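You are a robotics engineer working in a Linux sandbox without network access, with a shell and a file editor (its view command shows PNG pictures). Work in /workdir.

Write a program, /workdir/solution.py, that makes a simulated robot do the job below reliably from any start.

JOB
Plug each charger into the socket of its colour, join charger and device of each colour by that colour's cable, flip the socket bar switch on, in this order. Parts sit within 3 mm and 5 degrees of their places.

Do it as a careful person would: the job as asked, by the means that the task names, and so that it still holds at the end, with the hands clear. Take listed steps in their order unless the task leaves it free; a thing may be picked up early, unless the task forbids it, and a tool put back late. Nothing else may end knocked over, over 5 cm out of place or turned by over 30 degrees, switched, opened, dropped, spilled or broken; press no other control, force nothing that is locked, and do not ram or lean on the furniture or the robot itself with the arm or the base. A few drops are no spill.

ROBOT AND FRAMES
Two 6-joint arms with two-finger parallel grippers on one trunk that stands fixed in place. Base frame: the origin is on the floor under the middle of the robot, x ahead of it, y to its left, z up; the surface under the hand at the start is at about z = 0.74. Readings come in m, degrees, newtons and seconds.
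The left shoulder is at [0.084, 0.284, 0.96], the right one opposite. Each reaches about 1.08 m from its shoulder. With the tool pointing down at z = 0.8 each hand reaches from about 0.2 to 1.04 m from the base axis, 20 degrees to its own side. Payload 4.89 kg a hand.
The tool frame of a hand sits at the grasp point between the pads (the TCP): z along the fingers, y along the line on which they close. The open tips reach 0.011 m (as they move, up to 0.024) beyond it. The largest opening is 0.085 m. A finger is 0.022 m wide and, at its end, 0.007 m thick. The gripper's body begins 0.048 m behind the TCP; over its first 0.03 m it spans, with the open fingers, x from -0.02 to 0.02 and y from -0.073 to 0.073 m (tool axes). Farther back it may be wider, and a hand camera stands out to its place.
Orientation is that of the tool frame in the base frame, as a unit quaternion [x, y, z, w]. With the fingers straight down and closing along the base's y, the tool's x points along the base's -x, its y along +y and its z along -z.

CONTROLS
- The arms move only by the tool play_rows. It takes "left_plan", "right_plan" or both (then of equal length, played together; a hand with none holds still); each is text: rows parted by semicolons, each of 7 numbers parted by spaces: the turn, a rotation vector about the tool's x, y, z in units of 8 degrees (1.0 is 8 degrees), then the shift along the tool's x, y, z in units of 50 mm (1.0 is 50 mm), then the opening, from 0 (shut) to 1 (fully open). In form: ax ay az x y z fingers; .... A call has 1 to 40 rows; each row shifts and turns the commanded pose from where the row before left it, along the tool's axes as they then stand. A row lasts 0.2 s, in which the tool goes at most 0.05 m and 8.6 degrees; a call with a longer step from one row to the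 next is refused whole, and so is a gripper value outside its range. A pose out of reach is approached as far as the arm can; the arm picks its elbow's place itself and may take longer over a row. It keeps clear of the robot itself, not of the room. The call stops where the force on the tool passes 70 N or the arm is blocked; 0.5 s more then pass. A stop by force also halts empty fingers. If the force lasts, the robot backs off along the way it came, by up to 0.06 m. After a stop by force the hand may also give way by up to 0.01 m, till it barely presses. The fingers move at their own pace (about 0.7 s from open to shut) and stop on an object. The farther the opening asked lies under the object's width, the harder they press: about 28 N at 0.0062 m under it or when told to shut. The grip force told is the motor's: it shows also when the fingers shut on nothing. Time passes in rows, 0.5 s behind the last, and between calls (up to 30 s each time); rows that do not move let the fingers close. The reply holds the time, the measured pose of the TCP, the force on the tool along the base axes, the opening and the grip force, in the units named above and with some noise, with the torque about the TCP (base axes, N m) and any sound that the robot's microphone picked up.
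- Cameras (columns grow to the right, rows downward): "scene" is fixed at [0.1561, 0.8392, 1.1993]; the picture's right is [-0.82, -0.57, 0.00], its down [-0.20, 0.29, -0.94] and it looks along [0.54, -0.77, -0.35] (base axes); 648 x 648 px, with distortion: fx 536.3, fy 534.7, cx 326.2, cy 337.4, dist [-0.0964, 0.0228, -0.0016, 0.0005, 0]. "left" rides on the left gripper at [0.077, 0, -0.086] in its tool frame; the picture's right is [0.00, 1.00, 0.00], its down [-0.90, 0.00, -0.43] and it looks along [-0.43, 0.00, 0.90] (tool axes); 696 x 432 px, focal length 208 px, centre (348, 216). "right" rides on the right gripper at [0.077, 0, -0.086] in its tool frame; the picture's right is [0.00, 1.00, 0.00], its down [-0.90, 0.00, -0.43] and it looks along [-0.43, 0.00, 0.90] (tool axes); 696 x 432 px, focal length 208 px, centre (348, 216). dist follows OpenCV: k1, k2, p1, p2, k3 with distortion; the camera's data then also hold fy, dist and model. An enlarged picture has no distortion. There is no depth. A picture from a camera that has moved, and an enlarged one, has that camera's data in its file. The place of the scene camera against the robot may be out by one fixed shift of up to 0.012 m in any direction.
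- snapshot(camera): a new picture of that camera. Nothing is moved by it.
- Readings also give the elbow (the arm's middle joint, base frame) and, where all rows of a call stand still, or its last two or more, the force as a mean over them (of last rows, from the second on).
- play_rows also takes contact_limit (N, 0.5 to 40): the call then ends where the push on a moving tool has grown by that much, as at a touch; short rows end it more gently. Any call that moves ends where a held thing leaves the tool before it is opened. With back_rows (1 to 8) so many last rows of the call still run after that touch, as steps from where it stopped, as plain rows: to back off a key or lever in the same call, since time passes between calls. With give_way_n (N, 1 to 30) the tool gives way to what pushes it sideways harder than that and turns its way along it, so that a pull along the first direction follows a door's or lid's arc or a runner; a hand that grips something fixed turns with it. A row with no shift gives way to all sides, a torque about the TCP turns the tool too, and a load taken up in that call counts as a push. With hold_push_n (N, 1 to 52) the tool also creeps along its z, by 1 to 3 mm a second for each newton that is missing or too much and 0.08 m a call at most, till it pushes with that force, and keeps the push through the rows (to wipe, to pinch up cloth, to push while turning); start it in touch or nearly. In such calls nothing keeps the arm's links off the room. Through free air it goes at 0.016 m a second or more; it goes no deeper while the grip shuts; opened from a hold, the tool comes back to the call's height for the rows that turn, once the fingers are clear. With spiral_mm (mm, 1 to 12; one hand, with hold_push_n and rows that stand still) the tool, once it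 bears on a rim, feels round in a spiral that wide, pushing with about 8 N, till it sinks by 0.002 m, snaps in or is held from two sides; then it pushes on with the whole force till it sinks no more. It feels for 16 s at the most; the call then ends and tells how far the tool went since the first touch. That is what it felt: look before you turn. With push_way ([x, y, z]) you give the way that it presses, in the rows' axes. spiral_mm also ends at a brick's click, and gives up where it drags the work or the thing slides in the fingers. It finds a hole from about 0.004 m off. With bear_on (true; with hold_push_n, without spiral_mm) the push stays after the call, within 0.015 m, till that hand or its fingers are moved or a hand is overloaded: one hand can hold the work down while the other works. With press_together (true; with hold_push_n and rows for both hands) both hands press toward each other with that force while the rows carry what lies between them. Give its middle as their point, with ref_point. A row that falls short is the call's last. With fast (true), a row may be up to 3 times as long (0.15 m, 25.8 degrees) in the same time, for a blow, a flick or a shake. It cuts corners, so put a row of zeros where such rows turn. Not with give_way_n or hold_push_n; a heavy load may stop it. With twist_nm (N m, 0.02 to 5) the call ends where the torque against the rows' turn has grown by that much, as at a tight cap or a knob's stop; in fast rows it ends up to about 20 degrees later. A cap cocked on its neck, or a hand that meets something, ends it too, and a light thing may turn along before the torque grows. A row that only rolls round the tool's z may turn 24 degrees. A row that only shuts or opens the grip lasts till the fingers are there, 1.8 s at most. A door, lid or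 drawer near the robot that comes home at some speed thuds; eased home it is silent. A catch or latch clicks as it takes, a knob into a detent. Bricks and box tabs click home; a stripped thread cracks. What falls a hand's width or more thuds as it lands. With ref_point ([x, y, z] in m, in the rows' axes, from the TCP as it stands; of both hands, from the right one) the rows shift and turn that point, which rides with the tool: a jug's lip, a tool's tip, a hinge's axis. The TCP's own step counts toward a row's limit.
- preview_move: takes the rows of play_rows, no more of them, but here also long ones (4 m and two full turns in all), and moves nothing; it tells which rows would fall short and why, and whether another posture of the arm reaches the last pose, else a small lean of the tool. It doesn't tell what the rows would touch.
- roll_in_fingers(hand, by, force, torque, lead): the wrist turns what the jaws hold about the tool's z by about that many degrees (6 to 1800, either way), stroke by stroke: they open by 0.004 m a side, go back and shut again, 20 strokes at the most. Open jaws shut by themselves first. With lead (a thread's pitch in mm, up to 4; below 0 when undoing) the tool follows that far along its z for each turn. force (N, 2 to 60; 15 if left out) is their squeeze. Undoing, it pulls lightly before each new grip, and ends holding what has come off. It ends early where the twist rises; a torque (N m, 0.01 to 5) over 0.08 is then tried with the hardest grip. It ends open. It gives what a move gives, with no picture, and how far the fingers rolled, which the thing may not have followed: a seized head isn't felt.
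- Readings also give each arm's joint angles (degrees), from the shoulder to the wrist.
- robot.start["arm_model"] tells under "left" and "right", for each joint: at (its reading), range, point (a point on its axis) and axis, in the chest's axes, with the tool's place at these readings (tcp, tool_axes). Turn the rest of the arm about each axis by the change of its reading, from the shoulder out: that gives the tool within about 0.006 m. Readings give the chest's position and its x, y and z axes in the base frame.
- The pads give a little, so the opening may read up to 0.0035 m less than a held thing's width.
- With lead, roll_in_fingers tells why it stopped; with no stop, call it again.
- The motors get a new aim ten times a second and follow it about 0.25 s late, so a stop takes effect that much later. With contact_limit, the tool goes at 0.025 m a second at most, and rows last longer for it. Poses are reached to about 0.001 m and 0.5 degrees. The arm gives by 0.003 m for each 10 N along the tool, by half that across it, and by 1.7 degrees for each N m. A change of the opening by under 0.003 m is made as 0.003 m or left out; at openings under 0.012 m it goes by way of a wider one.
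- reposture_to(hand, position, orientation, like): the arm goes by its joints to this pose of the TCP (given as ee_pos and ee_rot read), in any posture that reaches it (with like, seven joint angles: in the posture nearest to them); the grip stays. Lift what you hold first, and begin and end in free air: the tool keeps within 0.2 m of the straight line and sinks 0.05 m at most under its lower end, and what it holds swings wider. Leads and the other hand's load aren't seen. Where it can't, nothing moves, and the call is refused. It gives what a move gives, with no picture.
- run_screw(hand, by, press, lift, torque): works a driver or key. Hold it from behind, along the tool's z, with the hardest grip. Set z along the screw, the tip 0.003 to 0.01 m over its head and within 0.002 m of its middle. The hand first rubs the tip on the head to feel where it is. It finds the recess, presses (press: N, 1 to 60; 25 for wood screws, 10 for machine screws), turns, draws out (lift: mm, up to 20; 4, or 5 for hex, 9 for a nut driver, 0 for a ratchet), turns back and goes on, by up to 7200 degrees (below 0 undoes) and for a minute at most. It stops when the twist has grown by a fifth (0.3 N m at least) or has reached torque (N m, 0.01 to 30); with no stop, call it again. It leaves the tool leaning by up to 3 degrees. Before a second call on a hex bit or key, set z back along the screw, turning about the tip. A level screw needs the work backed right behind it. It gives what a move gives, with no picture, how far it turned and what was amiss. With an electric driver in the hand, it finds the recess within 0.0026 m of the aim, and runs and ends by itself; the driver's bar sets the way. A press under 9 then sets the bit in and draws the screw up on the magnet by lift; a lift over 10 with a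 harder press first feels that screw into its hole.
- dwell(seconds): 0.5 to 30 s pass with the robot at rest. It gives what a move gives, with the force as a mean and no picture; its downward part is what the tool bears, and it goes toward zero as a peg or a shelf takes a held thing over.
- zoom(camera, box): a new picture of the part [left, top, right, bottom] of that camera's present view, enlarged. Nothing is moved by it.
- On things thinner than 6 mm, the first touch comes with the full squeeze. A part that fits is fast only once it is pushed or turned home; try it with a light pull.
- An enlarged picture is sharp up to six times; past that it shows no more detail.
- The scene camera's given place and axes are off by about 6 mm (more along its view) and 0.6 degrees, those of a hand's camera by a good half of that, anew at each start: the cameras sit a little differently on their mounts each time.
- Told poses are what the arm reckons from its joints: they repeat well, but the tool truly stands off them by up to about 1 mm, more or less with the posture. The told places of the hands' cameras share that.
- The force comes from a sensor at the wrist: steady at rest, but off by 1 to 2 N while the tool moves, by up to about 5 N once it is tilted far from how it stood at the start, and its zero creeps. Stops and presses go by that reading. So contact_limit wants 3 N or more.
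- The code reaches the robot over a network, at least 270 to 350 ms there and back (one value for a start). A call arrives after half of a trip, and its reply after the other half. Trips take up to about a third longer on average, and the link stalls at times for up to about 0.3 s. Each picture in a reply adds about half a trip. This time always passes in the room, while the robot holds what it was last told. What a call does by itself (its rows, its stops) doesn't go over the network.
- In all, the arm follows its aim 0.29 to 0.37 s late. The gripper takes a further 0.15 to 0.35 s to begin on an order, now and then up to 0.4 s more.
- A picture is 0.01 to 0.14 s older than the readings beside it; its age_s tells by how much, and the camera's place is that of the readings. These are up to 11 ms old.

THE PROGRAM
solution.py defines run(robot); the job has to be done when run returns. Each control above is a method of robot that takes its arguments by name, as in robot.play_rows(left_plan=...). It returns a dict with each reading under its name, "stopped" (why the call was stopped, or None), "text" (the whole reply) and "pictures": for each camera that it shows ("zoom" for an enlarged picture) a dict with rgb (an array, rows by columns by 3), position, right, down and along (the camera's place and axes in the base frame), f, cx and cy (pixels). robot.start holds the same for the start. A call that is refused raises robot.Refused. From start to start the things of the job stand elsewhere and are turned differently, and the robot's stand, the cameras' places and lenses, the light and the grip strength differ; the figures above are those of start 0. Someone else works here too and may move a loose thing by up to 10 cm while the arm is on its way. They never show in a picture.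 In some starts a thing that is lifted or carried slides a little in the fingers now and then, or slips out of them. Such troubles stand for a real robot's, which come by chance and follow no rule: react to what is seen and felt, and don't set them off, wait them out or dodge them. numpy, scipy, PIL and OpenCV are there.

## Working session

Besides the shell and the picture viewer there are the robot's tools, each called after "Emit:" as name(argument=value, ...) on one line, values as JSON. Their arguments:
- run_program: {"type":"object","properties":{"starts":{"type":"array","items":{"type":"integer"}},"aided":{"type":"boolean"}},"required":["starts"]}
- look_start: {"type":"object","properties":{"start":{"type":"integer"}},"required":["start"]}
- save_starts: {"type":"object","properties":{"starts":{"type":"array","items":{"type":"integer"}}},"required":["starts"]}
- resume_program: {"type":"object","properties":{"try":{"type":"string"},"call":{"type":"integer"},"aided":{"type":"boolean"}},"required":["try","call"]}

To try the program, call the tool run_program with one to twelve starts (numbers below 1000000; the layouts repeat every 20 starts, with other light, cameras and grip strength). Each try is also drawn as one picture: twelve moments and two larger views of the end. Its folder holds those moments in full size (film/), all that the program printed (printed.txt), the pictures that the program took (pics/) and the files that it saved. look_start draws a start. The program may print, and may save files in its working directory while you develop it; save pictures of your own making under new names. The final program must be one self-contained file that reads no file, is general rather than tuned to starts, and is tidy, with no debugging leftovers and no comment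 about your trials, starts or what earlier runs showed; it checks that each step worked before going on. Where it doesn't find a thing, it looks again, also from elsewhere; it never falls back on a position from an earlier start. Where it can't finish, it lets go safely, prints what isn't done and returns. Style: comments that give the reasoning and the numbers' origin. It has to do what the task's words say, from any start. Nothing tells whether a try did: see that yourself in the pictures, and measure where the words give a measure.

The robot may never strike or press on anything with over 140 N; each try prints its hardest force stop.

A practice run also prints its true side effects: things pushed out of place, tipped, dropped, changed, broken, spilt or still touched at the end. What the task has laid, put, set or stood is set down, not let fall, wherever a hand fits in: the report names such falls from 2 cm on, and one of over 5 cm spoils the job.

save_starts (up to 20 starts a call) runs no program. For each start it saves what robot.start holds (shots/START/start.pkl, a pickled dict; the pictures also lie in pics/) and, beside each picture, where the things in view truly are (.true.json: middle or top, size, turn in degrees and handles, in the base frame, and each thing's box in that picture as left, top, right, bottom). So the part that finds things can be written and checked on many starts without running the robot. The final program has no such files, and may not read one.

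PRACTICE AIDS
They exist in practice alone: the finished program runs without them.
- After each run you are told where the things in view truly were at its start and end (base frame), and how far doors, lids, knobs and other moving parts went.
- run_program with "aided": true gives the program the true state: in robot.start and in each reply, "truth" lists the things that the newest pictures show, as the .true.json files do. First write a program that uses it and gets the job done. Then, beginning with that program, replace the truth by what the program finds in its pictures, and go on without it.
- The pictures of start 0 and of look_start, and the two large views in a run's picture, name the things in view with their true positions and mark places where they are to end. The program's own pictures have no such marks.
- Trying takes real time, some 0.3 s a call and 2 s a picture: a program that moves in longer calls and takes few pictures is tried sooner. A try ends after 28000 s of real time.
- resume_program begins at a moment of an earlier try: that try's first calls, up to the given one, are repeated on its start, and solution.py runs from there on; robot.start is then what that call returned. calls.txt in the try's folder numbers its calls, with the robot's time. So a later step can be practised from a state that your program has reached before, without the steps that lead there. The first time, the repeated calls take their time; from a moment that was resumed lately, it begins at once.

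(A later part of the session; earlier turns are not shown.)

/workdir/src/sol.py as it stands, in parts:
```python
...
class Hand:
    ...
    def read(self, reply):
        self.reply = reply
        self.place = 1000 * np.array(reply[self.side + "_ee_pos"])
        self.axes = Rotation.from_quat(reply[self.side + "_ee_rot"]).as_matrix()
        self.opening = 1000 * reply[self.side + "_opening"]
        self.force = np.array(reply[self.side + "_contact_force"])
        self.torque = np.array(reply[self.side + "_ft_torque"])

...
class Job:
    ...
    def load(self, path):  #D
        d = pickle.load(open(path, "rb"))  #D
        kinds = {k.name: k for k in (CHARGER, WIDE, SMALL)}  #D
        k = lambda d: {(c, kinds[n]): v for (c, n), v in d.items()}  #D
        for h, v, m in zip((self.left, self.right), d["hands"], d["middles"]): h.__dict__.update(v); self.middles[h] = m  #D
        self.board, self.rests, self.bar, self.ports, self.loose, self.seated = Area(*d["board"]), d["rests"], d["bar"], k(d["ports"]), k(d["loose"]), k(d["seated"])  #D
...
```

```bash
cd /workdir && sed -n 800,1130p src/sol.py
```

```text
            else:
                raise Trouble(f"nothing is to be seen on the {hand.side} of the desk")
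        print("middles", *self.middles.values())  #D
        for hand in self.left, self.right:
            self.other(hand).park()
            self.retry(lambda turn: hand.calibrate(np.r_[self.middles[hand] - [40, 40 * turn], 765]))
        self.retry(self.survey_board)
        self.retry(self.survey_bar)

    @staticmethod
    def retry(step, times=3):
        """Do a step until it works; it is told which turn this is, so as to vary its way."""
        for turn in range(times):
            try:
                return step(turn)
            except Trouble as trouble:
                print("   trouble:", trouble)  #D
                if turn == times - 1:
                    raise trouble
        return None

    def overlook(self, hand, turn):
        """A picture of a hand's half of the desk, from another place at each turn."""
        self.other(hand).park()
        ahead, outward = [(0, 0), (70, 110), (-130, -90), (-130, 170)][turn % 4]
        return hand.overlook(*self.middles[hand] + [ahead, hand.sign * outward])

    def survey_board(self, turn):
        view = self.overlook(self.right, turn)
        self.board = find_board(view) or self.board
        devices = {(colour, SMALL): find_device(view, self.board, colour)
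                   for colour in COLOURS if self.board and (colour, SMALL) not in self.seated}
        if not self.board or any(pose is None for pose in devices.values()):
            raise Trouble("the board with the devices is not to be seen")
        self.rests = find_rests(view, self.board)
        if not len(self.rests):
            raise Trouble("the board has no bare place to hold it by")
        self.ports.update(devices)
        print("board", self.board, *devices.values(), len(self.rests))  #D
        self.note_loose(view)

    def survey_bar(self, turn):
        view = self.overlook(self.left, turn)
        sockets = find_sockets(view)
        if not sockets:
            raise Trouble("the four sockets are not to be seen")
        self.ports.update({(colour, CHARGER): pose for colour, pose in sockets.items()})
        self.bar = np.mean(list(sockets.values()), 0)
        self.note_loose(view)
        # The close pictures give the bar's heading to a tenth of a degree.
        things = sorted(((colour, CHARGER) for colour in COLOURS), key=lambda t: self.ports[t][1])
        self.ports.update(in_a_row({thing: self.measure_port(self.left, thing) for thing in things}))
        self.bar = np.mean([self.ports[thing] for thing in things], 0)

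    def lying(self, view, thing):
        """Like spot, less the devices, socket frames and rocker, which have the same colours."""
        return [pose for pose in spot(view, *thing) if not within(self.board, pose, -10)
                and (self.bar is None or not within(Area(shifted(self.bar, 95), (100, 220)), pose))]

    def note_loose(self, view):
        for thing in THINGS:
            if thing not in self.seated and (found := self.lying(view, thing)):
                self.loose[thing] = found[0]
        print("loose", *[c[0] + k.name[0] + str(np.rint(p[:4]).astype(int)) for (c, k), p in self.loose.items()])  #D

    def seek(self, thing):
        """Look for a thing that is not where it was: round there first, then all over the desk."""
        last = self.loose.pop(thing, None)
        hand = self.left if last is None or last[1] > -60 else self.right
        if last is not None:
            self.other(hand).park()
            self.note_loose(hand.overlook(last[0] - 30, last[1], up=270))
        for turn in range(8):
            if thing not in self.loose:
                self.note_loose(self.overlook((hand, self.other(hand))[turn % 2], turn // 2))
        if thing not in self.loose:
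            raise Trouble(f"the {name(thing)} is not to be seen")

    def locate(self, hand, thing):
        """Measure a loose thing from both sides. Says False if it lies elsewhere than thought."""
        guess, kind = self.loose[thing], thing[1]

        def look_from(pose, side, spread):
            up = 92 if kind in PLUGS else 100     # it then shows above the fingers, at 0.2 mm a pixel
            hand.travel(shifted(pose, 0, side, up)[:3], tool(guess[3]))
            return hand.look(pose[:3] + corners([spread, spread, 0]), tag="lying")

        first = look_from(guess, -30, kind.body[0] + 22)
        found = self.lying(first, thing) or self.lying(hand.look(tag="around"), thing)
        if not found:
            print("   not there", name(thing))  #D
            self.seek(thing)
            return False
        pose = self.loose[thing] = min(found, key=lambda pose: distance(pose, guess))
        if not (first.shows(pose[:3] + corners([tip(kind), tip(kind), 0]))
                and abs(wrapped(pose[3] - guess[3])) < 25 and hand.can_take(pose)):
            print("   elsewhere", name(thing), pose)  #D
            return False
        # One picture leaves open how high it lies, say on a rim or a cable; the second tells.
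        second, parts = look_from(pose, 30, tip(kind) + 12), shape(*thing)
        sight = (pose[:3] - first.eye) / (first.eye[2] - pose[2])
        pose = search([second], parts[:1], [pose], grid([26], 1.0) * sight)
        pose, support = fit([first, second], parts, pose, [5, 5, 3, 5, 3, 3], 3, tag="lying")
        if support < 0.85:                # it may lie aslant
            slants = [pose + [0, 0, 0, 0, *slant] for slant in grid((24, 24), 12.0)]
            slanted = search([first, second], parts, slants, grid((4, 4, 4), 1.0))
            slanted = fit([first, second], parts, slanted, [5, 5, 3, 5, 8, 8], 2, tag="slanted")
            pose, support = slanted if slanted[1] > support + 0.05 else (pose, support)
        if support > 0.5:
            self.loose[thing] = pose
        return support > 0.5 and hand.can_take(pose)

    def measure_port(self, hand, thing):
        """Measure the opening that a thing goes into, from both sides and with empty fingers."""
        colour, kind = thing
        guess = self.ports[thing]
        doubt = {CHARGER: (8, 8, 4), WIDE: (2, 3, 3), SMALL: (8, 12, 10)}[kind]
        parts, views, hand.asked = port_shape(colour, kind), [], OPEN
        for side in -30, 30:
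            place = shifted(guess, -55, side, 60 if kind is CHARGER else 45)[:3]
            hand.travel(place, tool(guess[3]))
            views.append(hand.look(guess[:3] + corners(abs(parts[0].vertices).max(0) + doubt), tag="port"))
        pose = search(views, parts, [guess], grid(doubt, 1.0 if kind is CHARGER else 0.5))
        pose, support = fit(views, parts, pose, [3, 3, 3, 0, 0, 1], 1, tag="port")
        if support < 0.5:
            raise Trouble(f"the opening for the {name(thing)} is not to be seen")
        return level(pose, guess[3])

    # Handling.

    def pick(self, hand, thing, turn, squarely):
        """Grip a thing. Unless it has to sit squarely, a plug may be caught by two opposite edges,
        and then seems up to 2.4 mm wider; wide and small plugs differ by 3.5 mm."""
        pose = self.loose[thing]
        # Slants of a few degrees are the pictures' noise, and the pads set them square.
        pose = np.r_[pose[:4], pose[4:] * (abs(pose[4:]) > [4, 9])]
        if thing[1] is CHARGER:
            width = self.straddle_charger(hand, thing, turn)
        else:
            width = self.straddle_plug(hand, thing, turn, pose[5] * squarely)
        hand.fingers(0)
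        print("   closed", hand.opening, hand.place, angles(hand.axes @ DOWN))  #D
        if not -1.6 < hand.opening - width < (1.0 if squarely else 2.6):
            raise Trouble(f"the fingers closed to {hand.opening:.1f} mm on the {name(thing)}")
        across = hand.axes[:, 1]          # the pads centre it along this line
        pose[:3] -= across * ((pose[:3] - hand.place) @ across)
        hand.width = width
        hand.regard_as_held(pose)

    def straddle_charger(self, hand, thing, turn):
        """Lower the open fingers round a charger; returns its width between them."""
        pose, (length, width, _) = self.loose[thing], CHARGER.body
        # By its upper two thirds: the fingertips then stay clear of the tray.
        place, yaw, hand.asked = pose[:3] + 13 * Z, pose[3], width + (18, 12)[turn % 2]
        if self.hemmed_in(thing):         # end to end then, with the fingertips 2 mm over the prongs
            yaw = min(yaw - 90, yaw + 90, key=lambda way: abs(wrapped(way - hand.facing(pose))))
            place, width, hand.asked = pose[:3] + 23 * Z, length, length + 12
        hand.go((place + 32 * Z, tool(yaw)), step=25)
        if hand.touch(place, place, tool(yaw), 8):
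            raise Trouble(f"a finger met something beside the {name(thing)}")
        return width

    def straddle_plug(self, hand, thing, turn, roll):
        """The same for a plug, rolled with it where its twisted cable holds it aslant.

        The pads are nearly as long as its body, so they keep 3 mm back from the front. The
        fingertips feel for the floor and stay just over it, to take as much of it as they can."""
        pose, (_, width, height) = self.loose[thing], thing[1].body
        axes, play = tool(pose[3], 0, roll), 5 if roll else (9, 5, 13)[turn % 3]
        up, hand.asked = -axes[:, 2], width + play
        # Rolled, the outer edge of the lower fingertip, which is 7 mm thick, meets the floor early.
        early = (play / 2 + 7) * np.tan(np.radians(abs(roll)))
        place = shifted(pose, -3)[:3] + (FINGERTIP - height / 2 + early) * up
        hand.go((place + 18 * up, axes), step=20)
        hand.touch(place + 4 * up, place - 3 * up, axes)
        print("   floor at", hand.place[2] - place[2])  #D
        for _ in range(2):
            if 3 < hand.place[2] - place[2] < height - 0.5 and not roll:
                place = self.shove_aside(hand, place, axes, width)
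        short = (hand.place - place) @ up
        hand.go((place + (max(short + 0.3, -2) if roll else max(short + 1.2, 0.5)) * up, axes))
        if short > 3.5:
            raise Trouble(f"a finger met something beside the {name(thing)}")
        return width

    @staticmethod
    def shove_aside(hand, place, axes, width):
        """A fingertip stands on a rim or a cable. Just above that, the fingers close loosely round
        the plug, shove it away by more than a finger's thickness, and feel for the floor again."""
        above = (hand.place[2] + 0.6 - place[2]) * Z
        aside = place - 11 * hand.bearing_side() * axes[:, 1]
        hand.asked = width + 4
        hand.go((place + above, axes), still=4)
        hand.go((aside + above, axes), step=3)
        hand.touch(aside + above, aside - 3 * Z, axes)
        print("   floor at", hand.place[2] - place[2], "aside", aside - place)  #D
        return aside

    @staticmethod
    def see_held(hand, thing, *also):
        """Measure how a thing sits in the fingers, where it may have slid. Returns the picture,
        which also shows the points given."""
        pose, kind = hand.held_pose(), thing[1]
        parts, play = shape(*thing, held=True), 0.6 * kind.body[2]
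        frame = placed([*corners(np.divide(kind.body, 2) + [play, 0, 0]), (tip(kind) + 5) * X], pose)
        view = hand.look(np.vstack([frame, frame - play * Z, *also]), tag="held")
        print("   believed", pose)  #D

        # One picture tells the height by the size alone: a charger's to a mm or two, a plug's
        # hardly at all. Short of a plain slide, the grasp knows better.
        def best_fit(sinks, pitches):
            poses = [pose + [0, 0, -sink, 0, pitch, 0] for sink in sinks for pitch in pitches]
            slides = grid((play + 1, 0, 0), play / 16) @ turned(pose[3]).T
            return fit([view], parts, search([view], parts, poses, slides, band=6),
                       [3, 1, 3, 1, 4, 0] if kind is CHARGER else [3, 1, 0, 1, 1.5, 0], 2, tag="held")

        found, support = best_fit([0], [0])
        if support < (0.72 if kind is CHARGER else 0.62):
            slid = best_fit(np.linspace(0, 1.2 * play, 9), range(-30, 31, 5))
            found, support = slid if slid[1] > support + 0.1 else (found, support)
        if abs(found[2] - pose[2]) < 3:
            found[:3] += (found[:3] - view.eye) * (pose[2] - found[2]) / (found[2] - view.eye[2])
        print("   held", found - pose, "%.2f" % support)  #D
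        if support > 0.5:
            hand.regard_as_held(found)
        # To make up for more than 18 degrees, the gripper would lean into the bar or the devices.
        if support <= 0.5 or abs(angles(DOWN @ hand.grip[0])[1]) > 18:
            raise Trouble(f"the {name(thing)} does not sit in the fingers as it should")
        return view

    def tall_things(self, but):
        chargers = [pose for thing, pose in {**self.loose, **self.seated}.items()
                    if thing[1] is CHARGER and thing != but]
        return [self.board, *(Area(pose, np.divide(CHARGER.body[:2], 2)) for pose in chargers)]

    def carry(self, hand, thing, goal, spare=0):
        """Bring the held thing over a goal: low and round the tall things, else over them."""
        start, kind = hand.held_pose(), thing[1]
        (x0, y0), (x1, y1), back = start[:2], goal[:2], min(start[0], goal[0]) - 80
        for bends in [], [(x0, y1)], [(x1, y0)], [(back, y0), (back, y1)]:
            path, underside = np.array([(x0, y0), *bends, (x1, y1)]), CARRY
            passed = np.linspace(path[:-1], path[1:], 60).reshape(-1, 2)
            if not any(within(area, passed, tip(kind) + 2).any() for area in self.tall_things(thing)):
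                break
        else:
            path, underside = path[[0, -1]], TALLEST_DEVICE + 8
        height = max(underside + spare + kind.body[2] / 2, start[2])
        print("   carry", path.ravel(), height)  #D
        way = [np.r_[x0, y0, height, start[3:]], *(level([*p, height], goal[3]) for p in path[1:])]
        hand.go(*map(hand.bringing, way), step=24)

    def lay_down(self, hand, thing, goal, doubt=0):
        """Set the held thing down at a goal, feeling for the surface, and let go. doubt is how
        much lower than thought it may hang."""
        self.carry(hand, thing, goal, doubt)
        place, axes = hand.bringing(goal)
        hand.touch(place + (4 + doubt) * Z, place - 25 * Z, axes)
        self.loose[thing] = hand.held_pose()
        hand.let_go()

    def clear_place(self, hand, thing):
        """The nearest place with room for a thing and fingers that its plugger reaches as well."""
        taker, pose, port = self.plugger(thing), self.loose[thing], self.ports[thing]
        view = hand.overlook(pose[0] - 60, pose[1] + 60 * taker.sign)
        places = find_clearings(view, tip(thing[1]) + 6)
        places = np.c_[places, np.full(len(places), thing[1].level)]
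        good = np.maximum(*(one.beyond_reach(places + 25 * Z) for one in (hand, taker))) < -45
        for area in self.tall_things(thing):
            good &= ~within(area, places, 70)
        if not good.any():
            raise Trouble(f"there is no room to put the {name(thing)} down and take it anew")
        place = places[good][np.linalg.norm(places[good] - pose[:3], axis=1).argmin()]
        # It is laid heading for its port, so that a cable trails behind it.
        return level(place, np.degrees(np.arctan2(port[1] - place[1], port[0] - place[0])))

    def hemmed_in(self, thing):
        """Whether a charger lacks the 22 mm that a finger needs on each side of it."""
        fingers = placed(grid((14, CHARGER.body[1] / 2 + 22, 0), 2.0), self.loose[thing])
        return thing[1] is CHARGER and any(within(area, fingers).any() for area in self.tall_things(thing))

    def awkward(self, thing):
        return self.hemmed_in(thing) or abs(self.loose[thing][5]) > STEEP

    def fetch(self, thing, turn):
        """Get a thing into the hand that plugs it in. One that this hand can't take as it needs
        to is first moved to a clear place."""
        plugger = self.plugger(thing)
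        for _ in range(7):
            if thing not in self.loose or not (plugger.can_take(self.loose[thing])
                                               or self.other(plugger).can_take(self.loose[thing])):
                self.seek(thing)
            hand = plugger if plugger.can_take(self.loose[thing]) else self.other(plugger)
            if not hand.can_take(self.loose[thing]):
                raise Trouble(f"the {name(thing)} lies out of reach")
            self.other(hand).park()
            direct = hand is plugger and not self.awkward(thing)
            goal = None if direct else self.clear_place(hand, thing)
            hand.asked = thing[1].body[1] + 22
            if self.locate(hand, thing) and not (direct and self.awkward(thing)):
                self.pick(hand, thing, turn, direct)
                if direct:
                    return
                self.lay_down(hand, thing, goal)
        raise Trouble(f"the {name(thing)} could not be made out")

    def hold_board(self, hand, port):
        """Bear down on bare wood behind the devices: loose, the board slides at a third of the
        push that a plug needs, and held far to one side, it turns. The hand leans in from its own
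        side to leave the other room, and leans more where that takes it nearer to the port."""
        wanted, options = shifted(port, 148, hand.sign * 45), []
        for yaw, lean in (108, 38), (119, 48):
            axes = tool(self.board.pose[3] + hand.sign * yaw, -lean)
            places = np.c_[self.rests, np.full(len(self.rests), BOARD_TOP)] - axes @ [-11, 0, FINGERTIP]
            costs = (np.linalg.norm(self.rests - wanted[:2], axis=1) + 1.5 * lean
                     + 10 * np.maximum(hand.beyond_reach(places, axes) + 5, 0))
            options.append((costs.min(), places[costs.argmin()], axes))
        _, place, axes = min(options, key=lambda option: option[0])
        print("   rest", place)  #D
        way = [(np.array([min(place[0] - 40, 820), hand.sign * 290, DESK + 210]), tool(hand.sign * 60)),
               (place + [0, hand.sign * 50, 90], axes), (place + 14 * Z, axes)]
        hand.asked, hand.way_back = 0, way[::-1]
        hand.go(*way)
        if not hand.touch(place + 5 * Z, place - 7 * Z, axes) or hand.place[2] > place[2] + 6:
            raise Trouble("the fingers did not come to rest on the board")
        # The jolt of a snap adds some 25 N, which has to stay under the 70 N that stop the arms.
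        hand.press(-Z, 34, 2.2, bear_on=True)
        if hand.force[2] < 20:
            raise Trouble("the fingers do not bear on the board")

    def take_aim(self, hand, thing):
        """See the held thing and its opening in one picture, which cancels the camera's errors.
```

```bash
cd /workdir && sed -n 1130,1420p src/sol.py; cat build.py; cat tmp/edlib.py
```

```text
        """See the held thing and its opening in one picture, which cancels the camera's errors.

        Returns the line of sight, along which one picture tells least."""
        port, opening = self.ports[thing], port_shape(*thing)
        if thing[1] is CHARGER:           # it hides most of its socket
            view = self.see_held(hand, thing)
        else:
            view = self.see_held(hand, thing, placed(opening[0].vertices + 4 * X, port))
            port = search([view], opening, [port], grid((3, 3, 0), 0.4))
            port, support = fit([view], opening, port, [2, 2, 0, 0, 0, 0], 0.8, tag="slot")
            if support < 0.4:
                raise Trouble(f"the opening for the {name(thing)} is not where it was")
            self.ports[thing] = port
        return placed(tip(thing[1]) * X, hand.held_pose()) - view.eye

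    def insert(self, hand, thing):
        kind = thing[1]
        way, home = turned(self.ports[thing][3])[:, 0], kind.nose[0]

        def before(gap):
            return hand.bringing(shifted(self.ports[thing], -tip(kind) - gap))

        def depth():
            return (placed(tip(kind) * X, hand.held_pose()) - self.ports[thing][:3]) @ way

        def tell(what):  #D
            print("   tip", what, placed(tip(kind) * X, hand.held_pose()) - self.ports[thing][:3], "%.0f" % (hand.force @ -way), hand.snapped, hand.held_pose()[3:])  #D
#D
        for turn in range(4):
            sight = self.take_aim(hand, thing)
            hand.go(before(2.5), step=5)
            place, axes = before(-4)
            hand.snapped = False
            hand.touch(before(2.5)[0], place, axes, 4)
            met = depth()
            tell("t")  #D
            # Met well short of the face, it has slid down in the fingers: aim anew at once.
            if met > -1.5 or turn == 3:
                hand.press(way, 9, 1.0)
                tell("l")  #D
                if depth() < 3:           # it stands on the rim
                    hand.press(way, 9, 0.4, spiral_mm=2 + turn % 2 * 2)
                    tell("s")  #D
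                # A light push takes it a third of the way in at least. Deeper than home with no
                # snap, it is sliding in the fingers or shoving the board.
                for force, seconds in (kind.push, 2.2), (1.3 * kind.push, 1.6):
                    if home / 3 < depth() < (home - 1 if hand.snapped else home + 2.5):
                        hand.press(way, force, seconds)
                        tell("p")  #D
                hand.go((hand.place, hand.axes), free=False)
                if hand.snapped:
                    return
            # Where it met the face tells how far along the line of sight it really is.
            if met < 2:
                pose = hand.held_pose()
                pose[:3] -= np.clip(met, -5, 2) * sight / (sight @ way)
                hand.regard_as_held(pose)
            hand.go((hand.place - way * (max(depth(), 0) + 3), hand.axes), before(9), step=5)
        raise Trouble(f"the {name(thing)} does not go in")

    def plug_in(self, thing):
        (colour, kind), turn = thing, self.failures[thing]
        hand, holder = self.plugger(thing), self.other(self.plugger(thing))
        print("=====", name(thing), turn, hand.side, "t", max(hand.reply["t"], holder.reply["t"]))  #D
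        if kind is SMALL and turn > 0:    # the board may have moved; if it is hidden, the port tells
            with suppress(Trouble):
                self.retry(self.survey_board, 2)
        holder.park()
        if kind in PLUGS:
            self.ports[thing] = self.measure_port(hand, thing)
        self.fetch(thing, turn)
        # It comes in straight from far enough to clear the neighbours in their sockets.
        port = self.ports[thing]
        self.carry(hand, thing, shifted(port, -tip(kind) - (65 if kind is CHARGER else 35)))
        self.see_held(hand, thing)
        above, axes = hand.bringing(shifted(port, -tip(kind) - 20, 0, hand.held_pose()[2] - port[2]))
        low = hand.bringing(shifted(port, -tip(kind) - 20, 0, 2))[0]
        hand.go((above, axes), step=12)
        if kind is CHARGER and hand.touch(low, low, axes, 8):
            raise Trouble(f"something lies in front of the {colour} socket")
        hand.go((low, axes), hand.bringing(shifted(port, -tip(kind) - 9)), step=12)
        if kind is SMALL:
            self.hold_board(holder, port)
        self.insert(hand, thing)
        self.seated[thing] = hand.held_pose()
        del self.loose[thing]
        if kind is CHARGER:
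            self.ports[colour, WIDE] = shifted(self.ports[thing], -CHARGER.body[0])
        hand.let_go()
        holder.park()

    def recover(self, thing):
        """After a failed go: leave the board, put back what is still held, lift the hands clear."""
        for hand in self.left, self.right:
            if hand.way_back:
                hand.park()
        for hand in self.left, self.right:
            if hand.grip:
                goal = level(self.loose[thing], self.loose[thing][3])
                with suppress(Trouble):
                    self.lay_down(hand, thing, goal, doubt=thing[1].body[2])
            if hand.grip or hand.place[2] < CLEAR - 30:
                hand.let_go()

    def next_thing(self):
        """Chargers first, the nearest to the bar leading. Then the plugs, sparing at first those
        whose cable would come to lie over another cable's plug, and a cable's small end before its
        wide. What has failed twice waits for the others, which may be in its way."""
        def rank(thing):
            (colour, kind), pose = thing, self.loose.get(thing, np.zeros(2))
            if kind is CHARGER:
                return 0, self.failures[thing] // 2, -pose[0]
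            if thing not in self.ports:
                return (2,)
            lane = Area(shifted(self.ports[thing], -100), (100, 60))
            covers = any(within(lane, lying) for other, lying in self.loose.items() if other[0] != colour)
            return (1, self.failures[thing] // 2, covers,
                    kind is WIDE and (colour, SMALL) not in self.seated, kind is WIDE,
                    distance(pose, self.ports[thing]))

        return min((thing for thing in THINGS if thing not in self.seated), key=rank)

    def inspect(self):
        """See from above that each part is still in its place; those that are not are done anew."""
        for hand, kinds in (self.right, [SMALL]), (self.left, [CHARGER, WIDE]):
            self.other(hand).park()
            things = [thing for thing in self.seated if thing[1] in kinds]
            x, y = np.mean([self.seated[thing][:2] for thing in things], 0)
            view = hand.overlook(x - 40, y, up=240)
            for colour, kind in things:
                # Its top is looked for up to 9 mm off, as the board creeps a little with each push.
                top = grid((0.35 * kind.body[0], 0.3 * kind.body[1], 0), 1.5) + kind.body[2] / 2 * Z
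                places = placed(top, self.seated[colour, kind]) + grid((9, 9, 0), 1.5)[:, None]
                shown = view.sample(view.mask(colour), view.pixel(places)).mean(1).max()
                print("   inspect", colour, kind.name, "%.2f" % shown)  #D
                if shown < 0.6:
                    del self.seated[colour, kind]
                    self.failures[colour, kind] += 1

    def see_rocker(self, guess):
        views, hand = [], self.left
        hand.asked = OPEN
        for side in -30, 30:
            hand.travel(shifted(guess, -20, side, 62)[:3], tool(guess[3], 10))
            views.append(hand.look(guess[:3] + corners([42, 35, 0]), tag="rocker"))
        found = spot(views[0], "red", ROCKER)
        if not found:
            raise Trouble("the switch is not to be seen")
        pose, parts = level(found[0], guess[3]), shape("red", ROCKER)
        sight = (pose[:3] - views[0].eye) / (views[0].eye[2] - pose[2])
        pose = search(views, parts, [pose + [0, 0, 0, 0, pitch, 0] for pitch in (-6, 0, 6)],
                      (grid([8], 0.5) * sight + grid((3, 0, 0), 0.5)[:, None]).reshape(-1, 3))
        pose, support = fit(views, parts, pose, [3, 3, 3, 2, 8, 0], 1.5, tag="rocker")
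        if support < 0.5:
            raise Trouble("the switch could not be made out")
        return pose

    def switch_on(self, turn):
        """The rocker sits on top of the bar's middle. Its far end is marked ON, and stands
        6 degrees up while it is off."""
        hand = self.left
        self.right.park()
        rocker = self.see_rocker(np.r_[shifted(self.bar, 24 + 10 * (turn % 2))[:2], ROCKER.level,
                                       self.bar[3:]])
        if rocker[4] > -2:
            # Leaning forward, the fingers reach farther and press with their near edge alone.
            axes = tool(rocker[3], 20)
            place = placed([13, 0, ROCKER.body[2] / 2], rocker) - axes @ [11, 0, FINGERTIP]
            hand.asked = 0
            hand.go((place + 25 * Z, axes), still=3)
            hand.touch(place + 4 * Z, place - 12 * Z, axes, 10 + 6 * turn)
            hand.go((place + 30 * Z, axes))
            rocker = self.see_rocker(level(rocker, rocker[3]))
        if rocker[4] > -2:
            raise Trouble("the switch did not go over")
        self.switched_on = True

    def dump(self):  #D
        t = max(self.left.reply["t"], self.right.reply["t"])  #D
        k = lambda d: {(c, kind.name): v for (c, kind), v in d.items()}  #D
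        hands = [dict(mount=h.mount, offsets=h.offsets, cast=h.cast, parked=h.parked, asked=h.asked) for h in (self.left, self.right)]  #D
        pickle.dump(dict(hands=hands, middles=[self.middles[h] for h in (self.left, self.right)], board=tuple(self.board), rests=self.rests, bar=self.bar, ports=k(self.ports), loose=k(self.loose), seated=k(self.seated)), open("state_%.1f.pkl" % t, "wb"))  #D
#D
    def load(self, path):  #D
        d = pickle.load(open(path, "rb"))  #D
        kinds = {k.name: k for k in (CHARGER, WIDE, SMALL)}  #D
        k = lambda d: {(c, kinds[n]): v for (c, n), v in d.items()}  #D
        for h, v, m in zip((self.left, self.right), d["hands"], d["middles"]): h.__dict__.update(v); self.middles[h] = m  #D
        self.board, self.rests, self.bar, self.ports, self.loose, self.seated = Area(*d["board"]), d["rests"], d["bar"], k(d["ports"]), k(d["loose"]), k(d["seated"])  #D
#D
    def work(self):
        t = self.left.reply["t"]  #D
        if t > 0: self.load(RESUME or sorted(glob.glob("/workdir/runs/*/state_%.1f.pkl" % t))[-1]); self.get_bearings = lambda: None  #D
        self.get_bearings()
        while len(self.seated) < len(THINGS):
            self.dump()  #D
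            if len(self.seated) >= STOP_AFTER: return  #D
            if self.next_thing()[1] is CHARGER:   # it or its neighbours may have been moved
                self.note_loose(self.overlook(self.left, 0))
            thing = self.next_thing()
            try:
                self.plug_in(thing)
            except Trouble as trouble:
                print("   trouble:", trouble)  #D
                self.recover(thing)
                self.failures[thing] += 1
                if self.failures[thing] >= 7:
                    raise
            if len(self.seated) == len(THINGS):
                self.inspect()
        self.dump()  #D
        self.retry(self.switch_on)


THINGS = [(colour, kind) for kind in (CHARGER, WIDE, SMALL) for colour in COLOURS]


def name(thing):
    return f"{thing[0]} {thing[1].name}"


def run(robot):
    job = Job(robot)
    try:
        job.work()
    except (Trouble, robot.Refused) as trouble:
        undone = [name(thing) for thing in THINGS if thing not in job.seated]
        print(f"Stopped: {trouble}. Not done: {', '.join(undone + ['switch'])}.")
    finally:  #D
        pickle.dump(LOG, open("log.pkl", "wb"))  #D
    for hand in job.left, job.right:
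        hand.park()
    print("END", job.switched_on, len(job.seated), max(job.left.reply["t"], job.right.reply["t"]), dict((name(k), v) for k, v in job.failures.items()), "\n" + "." * 1500)  #D
"""build.py debug [RESUME] [STOP_AFTER] | final"""
import re,sys
s=open('/workdir/src/sol.py').read()
if sys.argv[1]=='debug':
    if len(sys.argv)>2: s=s.replace('RESUME, STOP_AFTER = None, 99','RESUME, STOP_AFTER = %r, %s'%(None if sys.argv[2]=='-' else sys.argv[2],sys.argv[3] if len(sys.argv)>3 else 99))
else:
    s=''.join(l for l in s.splitlines(True) if not l.rstrip().endswith('#D'))
    s=re.sub(r',\s*tag=("[^"]*"|None)','',s); s=re.sub(r'\(tag="[^"]*"\)','()',s)
    assert 'tag' not in s and 'pickle' not in s
open(sys.argv[-1] if sys.argv[-1].endswith('.py') and len(sys.argv)>2 else '/workdir/solution.py','w').write(s)
compile(s,'solution.py','exec')
p='/workdir/src/sol.py'; s=open(p).read()
def rep(a,b,n=1):
    global s
    assert s.count(a)==n,(s.count(a),a)
    s=s.replace(a,b)
def between(a,b,new):
    global s
    assert s.count(a)==1,(s.count(a),a)
    i=s.index(a); j=s.index(b,i); s=s[:i]+new+s[j:]
def save(): open(p,'w').write(s)
```

```bash
cd /workdir && ls runs | tail -20; cat pl.py; grep -n "missed\|trouble\|=====\|closed\|carry\|meet\|loose" runs/022_start14/printed.txt | cut -c1-260 | head -60
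```

```text
015_start0
015_start10
015_start12
015_start17
015_start4
015_start5
016_start1
016_start14
016_start18
016_start2
016_start3
016_start5
016_start8
016_start9
017_start18
018_start8
019_start14
020_start14
021_start14
022_start14
import sys,re,glob
# pl.py dir [from-regex] [to-regex] : compact printed log
L=open(glob.glob('/workdir/runs/'+sys.argv[1])[0]+'/printed.txt').read().splitlines()
on=len(sys.argv)<3
for l in L:
    if not on and re.search(sys.argv[2],l): on=True
    elif on and len(sys.argv)>3 and re.search(sys.argv[3],l): break
    if not on: continue
    l=re.sub(r'"(left|right) joints allow[^"]*",? ?','',l); l=re.sub(r'"stopped in row (\d+) [^:]*: the force on the tool changed[^"]*"',r'TOUCH',l)
    l=re.sub(r"'stops so far[^']*',? ?",'',l)
    if l.endswith('{} []') or l.startswith('....'): continue
    l=re.sub(r' +',' ',l).replace('[ ','[').replace(' ]',']').replace("'contact_limit': ",'cl').replace("'hold_push_n': ",'push').replace("'spiral_mm': ",'sp').replace('the left tool went since the first touch','went').replace('the right tool went since the first touch','went').replace(' -0. ',' 0 ').replace(' 0. ',' 0 ')
    print(l[:210])
1:===== purple wide plug 0 left t 1011.4
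5:   missed left [ 624.3 -245.3  787.8] [-2.2  2.  -0.6]
8:   closed 16.0 [ 626.1 -238.4  771.7] [-17.2  -0.1  23.1]
10:   missed left [ 626.1 -238.4  860. ] [ -0.2   0.5 -67.3]
15:   closed 16.0 [ 625.4 -241.8  771.2] [-21.2  -0.1  21.8]
16:   missed left [ 625.4 -241.8  860. ] [-0.9  1.7 -0.9]
17:   missed left [ 486.2 -174.8 1080. ] [ 0.8 -2.8  1.8]
22:   closed 18.0 [ 626.8 -236.4  769.7] [-22.3  -0.2   0.2]
23:   carry [ 629.9 -237.6  551.  -270. ] 790.5
32:   closed 18.0 [ 557.7 -281.1  763.8] [-8.3 -0.   0. ]
33:   carry [ 560.3 -281.5  490.  -310. ] 790.5
37:   l t 1137.2 [ 398.  -269.6 1007.9] [-15.3   7.3   0.9] F [24.3  4.1 -9.7] o 82.4 {} ['left hand out of reach, approached as far as the arm can: row 9 (row 9: the arm would meet the other arm; short by 0.025 m and 6.0 degrees)']
38:   missed left [ 338.8 -261.2 1080. ] [ 59.2  -8.4 -72.1]
39:   l t 1139.8 [ 397.8 -271.3 1015. ] [-15.6   7.7  -0.6] F [26.6 -1.  -4.7] o 38.0 {} ['left hand out of reach, approached as far as the arm can: row 1 (row 1: the arm would meet the other arm; short by 0.024 m and 7.0 degrees)']
40:   missed left [ 456.4 -333.4  837.4] [-58.6  62.1 177.6]
41:   l t 1142.2 [ 397.9 -271.3 1015. ] [-15.6   7.7  -0.6] F [26.5 -1.  -4.7] o 38.0 {} ['left hand out of reach, approached as far as the arm can: row 1 (row 1: the arm would meet the other arm; short by 0.028 m and 7.0 degrees)']
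42:   missed left [ 508.2 -307.3  838.6] [-110.3   36.   176.4]
45:   l t 1144.9 [ 397.3 -271.8 1016. ] [-15.5   7.8  -0.7] F [27.2 -1.8 -2.9] o 28.4 {} ['left hand out of reach, approached as far as the arm can: row 1 (row 1: the arm would meet the other arm; short by 0.019 m and 4.0 degrees)']
46:   missed left [ 478.9 -316.   785.8] [-81.6  44.2 230.2]
47:   l t 1146.1 [ 397.5 -272.  1016. ] [-15.6   7.9  -0.8] F [26.5 -1.3 -2.5] o 28.4 {'contact_limit': 5} ['left hand out of reach, approached as far as the arm can: row 1 (row 1: the arm would meet the other arm; short by 0.004 m and 1.0 degrees)']
50:   trouble: a finger met something beside the purple wide plug
63:    self.carry(hand, thing, shifted(port, -tip(kind) - (65 if kind is CHARGER else 35)))
65:  File "solution.py", line 1037, in carry
```

```bash
cd /workdir && cat runs/022_start14/printed.txt | cut -c1-330 | head -70; cat kin.py | head -60
```

```text
===== purple wide plug 0 left t 1011.4
   fit 2 port [855.  335.  777.2  -0.    0.   -0.6] 0.96
   fit 4 lying [ 632.8 -231.   749.   -17.8   -5.5    1. ] 0.72
   fit 4 slanted [ 632.  -230.9  749.5  -17.5   -3.8   22.8] 0.94
   missed left [ 624.3 -245.3  787.8] [-2.2  2.  -0.6]
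   l t 1033.4 [ 627.3 -239.   771.3] [-17.7  -0.2  22.6] F [ 0.3 -0.8  1.3] o 20.4 {'contact_limit': 5} ["stopped in row 9 (left hand): the force on the tool changed by as much as was asked; the commanded pose now lies on the row's line, as far along as the tool got"]
   floor at 0.11836628276057581
   closed 16.0 [ 626.1 -238.4  771.7] [-17.2  -0.1  23.1]
   l t 1039.4 [ 625.9 -237.9  792.7] [-17.2   0.1  23. ] F [ 0.3 -0.2  0.6] o 24.0 {} ['left hand out of reach, approached as far as the arm can: row 1 (row 1: joint 3 at its end (1 is at the shoulder); short by 0.022 m and 0.0 degrees)']
   missed left [ 626.1 -238.4  860. ] [ -0.2   0.5 -67.3]
   fit 6 lying [ 631.7 -234.9  749.   -21.5   -5.6    8.4] 0.80
   fit 6 slanted [ 631.2 -234.8  749.6  -21.1   -4.    21.4] 0.94
   l t 1049.7 [ 625.4 -241.6  771.2] [-21.1   0.1  21.1] F [ 0.6 -0.7  1.6] o 21.2 {'contact_limit': 5} ["stopped in row 9 (left hand): the force on the tool changed by as much as was asked; the commanded pose now lies on the row's line, as far along as the tool got"]
   floor at -0.010316550012589687
   closed 16.0 [ 625.4 -241.8  771.2] [-21.2  -0.1  21.8]
   missed left [ 625.4 -241.8  860. ] [-0.9  1.7 -0.9]
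   missed left [ 486.2 -174.8 1080. ] [ 0.8 -2.8  1.8]
   fit 9 lying [ 630.5 -237.8  749.3  -22.7   -5.1    2.3] 0.72
   fit 9 slanted [ 629.9 -237.6  749.7  -22.3   -3.9   23.5] 0.93
   l t 1071.5 [ 627.  -236.7  766.8] [-22.3  -0.1   0.1] F [-0.3 -0.3  2. ] o 28.8 {'contact_limit': 5} []
   floor at -2.3996789202278705
   closed 18.0 [ 626.8 -236.4  769.7] [-22.3  -0.2   0.2]
   carry [ 629.9 -237.6  551.  -270. ] 790.5
   l t 1082.8 [ 542.3 -268.8  766.9] [ 63.1  -0.4 -23.1] F [-0.2 -0.7  1.5] o 18.0 {'contact_limit': 5} ["stopped in row 15 (left hand): the force on the tool changed by as much as was asked; the commanded pose now lies on the row's line, as far along as the tool got"]
   elsewhere purple wide plug [ 560.4 -280.5  746.1   -8.8    0.     0. ]
   fit 12 lying [ 560.5 -281.   743.7   -8.9   -0.6    7. ] 0.76
   fit 12 slanted [ 560.3 -281.   743.9   -8.7    0.3   17.8] 0.91
   fit 15 lying [ 560.6 -281.2  743.5   -8.9   -0.6    7. ] 0.78
   fit 15 slanted [ 560.3 -281.1  743.8   -8.7    0.4   17.9] 0.93
   l t 1109.9 [ 557.6 -281.1  762.9] [-8.8 -0.   0. ] F [ 0.  -0.3  1.4] o 28.8 {'contact_limit': 5} ["stopped in row 9 (left hand): the force on the tool changed by as much as was asked; the commanded pose now lies on the row's line, as far along as the tool got"]
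   floor at -0.4098064408301525
   closed 18.0 [ 557.7 -281.1  763.8] [-8.3 -0.   0. ]
   carry [ 560.3 -281.5  490.  -310. ] 790.5
   l t 1120.7 [ 482.8 -309.8  766.3] [ 60.8   0.  -17.9] F [ 0.2 -0.3  1.4] o 17.6 {'contact_limit': 5} ["stopped in row 16 (left hand): the force on the tool changed by as much as was asked; the commanded pose now lies on the row's line, as far along as the tool got"]
   elsewhere purple wide plug [ 484.7 -320.5  745.1  -66.     0.     0. ]
   fit 18 lying [ 483.8 -321.2  745.4  -65.9   -0.2   12.5] 0.96
   l t 1137.2 [ 398.  -269.6 1007.9] [-15.3   7.3   0.9] F [24.3  4.1 -9.7] o 82.4 {} ['left hand out of reach, approached as far as the arm can: row 9 (row 9: the arm would meet the other arm; short by 0.025 m and 6.0 degrees)']
   missed left [ 338.8 -261.2 1080. ] [ 59.2  -8.4 -72.1]
   l t 1139.8 [ 397.8 -271.3 1015. ] [-15.6   7.7  -0.6] F [26.6 -1.  -4.7] o 38.0 {} ['left hand out of reach, approached as far as the arm can: row 1 (row 1: the arm would meet the other arm; short by 0.024 m and 7.0 degrees)']
   missed left [ 456.4 -333.4  837.4] [-58.6  62.1 177.6]
   l t 1142.2 [ 397.9 -271.3 1015. ] [-15.6   7.7  -0.6] F [26.5 -1.  -4.7] o 38.0 {} ['left hand out of reach, approached as far as the arm can: row 1 (row 1: the arm would meet the other arm; short by 0.028 m and 7.0 degrees)']
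   missed left [ 508.2 -307.3  838.6] [-110.3   36.   176.4]
   fit 21 lying [ 475.1 -316.6  757.8  -65.5   -0.5   15.5] 0.76
   fit 21 slanted [ 480.1 -318.8  748.3  -66.7    1.4   18.3] 0.97
   l t 1144.9 [ 397.3 -271.8 1016. ] [-15.5   7.8  -0.7] F [27.2 -1.8 -2.9] o 28.4 {} ['left hand out of reach, approached as far as the arm can: row 1 (row 1: the arm would meet the other arm; short by 0.019 m and 4.0 degrees)']
   missed left [ 478.9 -316.   785.8] [-81.6  44.2 230.2]
   l t 1146.1 [ 397.5 -272.  1016. ] [-15.6   7.9  -0.8] F [26.5 -1.3 -2.5] o 28.4 {'contact_limit': 5} ['left hand out of reach, approached as far as the arm can: row 1 (row 1: the arm would meet the other arm; short by 0.004 m and 1.0 degrees)']
   l t 1147.6 [ 399.4 -272.6 1014. ] [-15.9   7.6  -1.1] F [ 0.7 -0.7  0.3] o 28.8 {'contact_limit': 5} ["stopped in row 3 (left hand): the force on the tool changed by as much as was asked (hand on the other arm); the commanded pose now lies on the row's line, as far along a"]
   floor at 246.21272957695646
   trouble: a finger met something beside the purple wide plug
Traceback (most recent call last):
  File "solution.py", line 1359, in run
    job.work()
    ~~~~~~~~^^
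  File "solution.py", line 1336, in work
    self.plug_in(thing)
    ~~~~~~~~~~~~^^^^^^^
  File "solution.py", line 1208, in plug_in
    self.carry(hand, thing, shifted(port, -tip(kind) - (65 if kind is CHARGER else 35)))
    ~~~~~~~~~~^^^^^^^^^^^^^^^^^^^^^^^^^^^^^^^^^^^^^^^^^^^^^^^^^^^^^^^^^^^^^^^^^^^^^^^^^^
  File "solution.py", line 1037, in carry
    start, kind = hand.held_pose(), thing[1]
                  ~~~~~~~~~~~~~~^^
  File "solution.py", line 716, in held_pose
    return np.r_[self.place + self.axes @ self.grip[1], angles(self.axes @ self.grip[0])]
                                          ~~~~~~~~~^^^
import sys; sys.path.insert(0,'src')
from core import *
st=pickle.load(open('shots/0/start.pkl','rb')); AM=st['arm_model']
CH=np.array([0,0,960.])
def fk(side,q):
    m=AM[side]; R=np.eye(3); t=np.zeros(3); pts=[]; ax=[]
    for p,axis,at,a in zip(m['point'],m['axis'],m['at'],q):
        p=np.array(p)*1000; Rj=Rot.from_rotvec(np.array(axis)*np.radians(a-at)).as_matrix()
        pts.append(R@p+t+CH); ax.append(R@np.array(axis)); t=t+R@(p-Rj@p); R=R@Rj
    return R@(np.array(m['tcp'])*1000)+t+CH,R@np.array(m['tool_axes']).T,np.array(pts),np.array(ax)
def ik(side,p,R,q0=None):
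    q0=np.array(q0 if q0 is not None else AM[side]['at'],float); lo,hi=np.array(AM[side]['range']).T
    def res(q):
        a,B,*_=fk(side,q); return np.r_[a-p,Rot.from_matrix(B.T@R).as_rotvec()*300,(q-q0)*1e-4]
    s=least_squares(res,q0,bounds=(lo-1e-3,hi+1e-3)); return s.x,np.abs(s.fun[:6]).max()
def links(side,p,R):
    q,e=ik(side,p,R); a,B,P,A=fk(side,q)
    segs=[(P[3],P[4]),(P[4],P[5]),(P[5],P[6]),(P[6],a-40*B[:,2]),(a+B@[77,0,-86],a-86*B[:,2]),(a+B@[0,-50,-70],a+B@[0,50,-70])]
    return q,e,np.concatenate([np.linspace(u,v,12) for u,v in segs]),P
if __name__=='__main__':
  for sh in ((-50,0),(0,0),(100,0),(100,-50)):
    s=np.r_[sh,0]
    for az,lean in ((15,38),(30,40),(30,30),(45,35),(20,25),(0,30)):
        out=[]
        for side,sg,other,ports in (('left',1,'right',(-38,-133,-228)),('right',-1,'left',(57,))):
            Q=turned(0,0,0)@turned(sg*az)@tool(sg*90,-lean); H=np.array([845,-30,768.])+s; t=H-Q[:,2]*24.5
            q,e,A,P=links(side,t,Q); D=[]
            for y in ports:
                for x in (640,683):
                    _,e2,B,_=links(other,np.array([x,y,800.])+s,tool()); D.append(np.linalg.norm(A[:,None]-B[None],axis=2).min())
            out.append('%s elbow %.0f err %.1f minz %.0f gap %.0f'%(side[0],q[3],e,P[3:,2].min(),min(D)))
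        print(sh,az,lean,' | '.join(out))
```

```bash
cd /workdir && grep -h -B1 "missed" runs/01[4-8]_*/printed.txt | grep -v "^--" | sed 's/  */ /g' | cut -c1-250 | grep "missed\|reach" | sort | uniq -c | sort -rn | head -40
```

```text
      1  missed right [951.1 -46.8 807.7] [-1.5 1.5 -0.4]
      1  missed right [949.1 -45.8 807.7] [ 0.7 -2.8 -1.4]
      1  missed right [948.1 5.2 807.7] [-1.1 0.9 -1.7]
      1  missed right [909. -52.8 807.7] [-0.8 0.8 -3.3]
      1  missed right [903. -49.8 807.7] [-1.8 1.3 -1.9]
      1  missed right [860.9 -2.7 807.7] [-0.8 1.9 -0.3]
      1  missed right [848.1 3.2 807.7] [-1.6 0.7 -1.2]
      1  missed right [790.1 -86.4 860. ] [ 0.2 -0.9 2.4]
      1  missed right [788.1 -37.7 860. ] [ 0.4 -1.6 1.8]
      1  missed right [700. -65.7 823. ] [-0.2 -1.2 -1.8]
      1  missed right [692.7 -84.1 860. ] [-0.4 -0.8 2.1]
      1  missed right [ 911.5 -290. 950. ] [ -0.7 2. -21.8]
      1  missed right [ 868.9 -290. 950. ] [ 0.4 1.8 -19.7]
      1  missed right [ 820. -290. 950.] [-1.6 -1.6 9.6]
      1  missed right [ 820. -290. 950.] [-1. 4.9 -8.9]
      1  missed right [ 820. -290. 950.] [-0.4 4.2 -9.3]
      1  missed right [ 820. -290. 950.] [ 0.8 3.7 -11.7]
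      1  missed right [ 820. -290. 950.] [ -2.3 4.1 -12. ]
      1  missed right [ 820. -290. 950.] [ -0.9 5.6 -12.1]
      1  missed right [ 819.3 -288.5 860. ] [0.6 0.9 2. ]
      1  missed right [ 809.3 -290. 950. ] [ -0.4 1.1 -20.2]
      1  missed right [ 809.1 -290. 950. ] [-2.3 4.3 -9.8]
      1  missed right [ 794.1 -182.6 860. ] [-1.6 0.1 1.6]
      1  missed right [ 788. -276.3 802.2] [-1.6 -2.9 1.5]
      1  missed right [ 786.3 -132.9 860. ] [-6. 0.6 1.2]
      1  missed right [ 776.6 -278.6 802.7] [-0.9 1.6 1.1]
      1  missed right [ 770. -290. 950.] [ 1.5 3.1 -6.6]
      1  missed right [ 749. -116.3 823. ] [-1.7 1.1 -0.9]
      1  missed right [ 740.5 -228. 860. ] [-4.8 -0.3 1.7]
      1  missed right [ 737. -131.7 860. ] [-5.4 -0.8 0.3]
      1  missed right [ 736. -132.2 860. ] [-6.2 1. -0.3]
      1  missed right [ 695.4 -132.8 860. ] [-0.9 -0.7 2.8]
      1  missed right [ 570. -84. 1080.] [-1.6 -1.7 0.3]
      1  missed right [ 350. -340. 1010.] [-1.6 0.2 -2.3]
      1  missed right [ 350. -340. 1010.] [-1.5 -1.9 -3.5]
      1  missed right [ 350. -340. 1010.] [-1.4 0.6 -1.6]
      1  missed right [ 350. -340. 1010.] [-1.1 1.7 -1.1]
      1  missed right [ 350. -340. 1010.] [-1. 2.6 -0.4]
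      1  missed right [ 350. -340. 1010.] [-0.8 -0.1 -2.2]
      1  missed right [ 350. -340. 1010.] [-0.7 2.1 -1.8]
```

```bash
cd /workdir && cat > tmp/lay.py <<'E'
import json,glob,numpy as np
for s in range(20):
    f=glob.glob(f'/workdir/shots/{s}/pics/*scene*.true.json') or glob.glob(f'/workdir/shots/{s}/**/*.true.json',recursive=True)
    if s==0: print(f, open(f[0]).read()[:600])
    break
E
python3 tmp/lay.py; ls shots | head -30; ls shots/0 shots/0/pics
```

```text
['/workdir/shots/0/pics/000_scene.true.json'] {"time_s": 0.0, "things": [{"name": "red charger", "centre": [0.675, 0.34, 0.775], "size": [0.027, 0.04, 0.072], "yaw": 170.0, "tilt": 90, "foot_top_z": [0.762, 0.789], "box": [213, 421, 257, 458]}, {"name": "green charger", "centre": [0.661, 0.261, 0.775], "size": [0.027, 0.04, 0.072], "yaw": 170.0, "tilt": 90, "foot_top_z": [0.762, 0.789], "box": [256, 404, 297, 438]}, {"name": "yellow charger", "centre": [0.582, 0.357, 0.775], "size": [0.027, 0.04, 0.072], "yaw": 170.0, "tilt": 90, "foot_top_z": [0.762, 0.789], "box": [251, 445, 300, 486]}, {"name": "purple charger", "centre": [0.567, 0.279
0
1
10
11
12
13
14
15
16
17
18
19
2
3
4
5
6
7
8
9
shots/0:
pics
start.pkl

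shots/0/pics:
000_left.json
000_left.png
000_left.true.json
000_right.json
000_right.png
000_right.true.json
000_scene.json
000_scene.png
000_scene.true.json
```

```bash
cd /workdir && cat > tmp/lay.py <<'E'
import json,glob,numpy as np
for s in range(20):
    T={}
    for f in glob.glob(f'/workdir/shots/{s}/pics/*.true.json'):
        for t in json.load(open(f))['things']: T[t['name']]=t
    if s==0: print([(k,np.rint(np.array(v.get('centre',v.get('top',[0])))*1000).astype(int).tolist()) for k,v in T.items()])
    print(s,' '.join('%s%s(%d,%d)'%(k[0],k.split()[-2][0] if len(k.split())>2 else '',v['centre'][0]*1000,v['centre'][1]*1000) for k,v in sorted(T.items()) if 'plug' in k))
E
python3 tmp/lay.py
```

```text
[('red charger', [675, 340, 775]), ('green charger', [661, 261, 775]), ('yellow charger', [582, 357, 775]), ('purple charger', [567, 279, 775]), ('red cable', [634, -20, 746]), ('red wide plug', [614, 144, 748]), ('red small plug', [654, 143, 748]), ('green cable', [550, -20, 746]), ('green wide plug', [530, 144, 748]), ('green small plug', [570, 143, 748]), ('yellow cable', [634, -390, 746]), ('yellow wide plug', [614, -226, 748]), ('yellow small plug', [654, -227, 748]), ('purple cable', [550, -390, 746]), ('purple wide plug', [530, -226, 748]), ('purple small plug', [570, -227, 748])]
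0 gs(570,143) gw(530,144) ps(570,-227) pw(530,-226) rs(654,143) rw(614,144) ys(654,-227) yw(614,-226)
1 gs(570,143) gw(530,144) ps(570,-227) pw(530,-226) rs(654,143) rw(614,144) ys(654,-227) yw(614,-226)
2 gs(620,93) gw(580,94) ps(620,-277) pw(580,-276) rs(704,93) rw(664,94) ys(704,-277) yw(664,-276)
3 gs(570,93) gw(530,94) ps(570,-277) pw(530,-276) rs(654,93) rw(614,94) ys(654,-277) yw(614,-276)
4 gs(570,143) gw(530,144) ps(570,-227) pw(530,-226) rs(654,143) rw(614,144) ys(654,-227) yw(614,-226)
5 gs(520,143) gw(480,144) ps(520,-227) pw(480,-226) rs(604,143) rw(564,144) ys(604,-227) yw(564,-226)
6 gs(570,143) gw(530,144) ps(570,-227) pw(530,-226) rs(654,143) rw(614,144) ys(654,-227) yw(614,-226)
7 gs(570,143) gw(530,144) ps(570,-227) pw(530,-226) rs(654,143) rw(614,144) ys(654,-227) yw(614,-226)
8 gs(620,143) gw(580,144) ps(620,-227) pw(580,-226) rs(704,143) rw(664,144) ys(704,-227) yw(664,-226)
9 gs(620,143) gw(580,144) ps(620,-227) pw(580,-226) rs(704,143) rw(664,144) ys(704,-227) yw(664,-226)
10 gs(670,93) gw(630,94) ps(670,-277) pw(630,-276) rs(754,93) rw(714,94) ys(754,-277) yw(714,-276)
11 gs(620,143) gw(580,144) ps(620,-227) pw(580,-226) rs(704,143) rw(664,144) ys(704,-227) yw(664,-226)
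12 gs(620,93) gw(580,94) ps(621,-280) pw(581,-277) rs(704,93) rw(664,94) ys(705,-284) yw(665,-281)
13 gs(620,93) gw(580,94) ps(620,-277) pw(580,-276) rs(704,93) rw(664,94) ys(704,-277) yw(664,-276)
14 gs(670,143) gw(630,144) ps(670,-227) pw(630,-226) rs(754,143) rw(714,144) ys(754,-227) yw(714,-226)
15 gs(520,143) gw(480,144) ps(520,-227) pw(480,-226) rs(604,143) rw(564,144) ys(604,-227) yw(564,-226)
16 gs(570,143) gw(530,144) ps(570,-227) pw(530,-226) rs(654,143) rw(614,144) ys(654,-227) yw(614,-226)
17 gs(570,143) gw(530,144) ps(570,-227) pw(530,-226) rs(654,143) rw(614,144) ys(654,-227) yw(614,-226)
18 gs(670,93) gw(630,94) ps(670,-277) pw(630,-276) rs(754,93) rw(714,94) ys(754,-277) yw(714,-276)
19 gs(570,143) gw(530,144) ps(570,-227) pw(530,-226) rs(654,143) rw(614,144) ys(654,-227) yw(614,-226)
```

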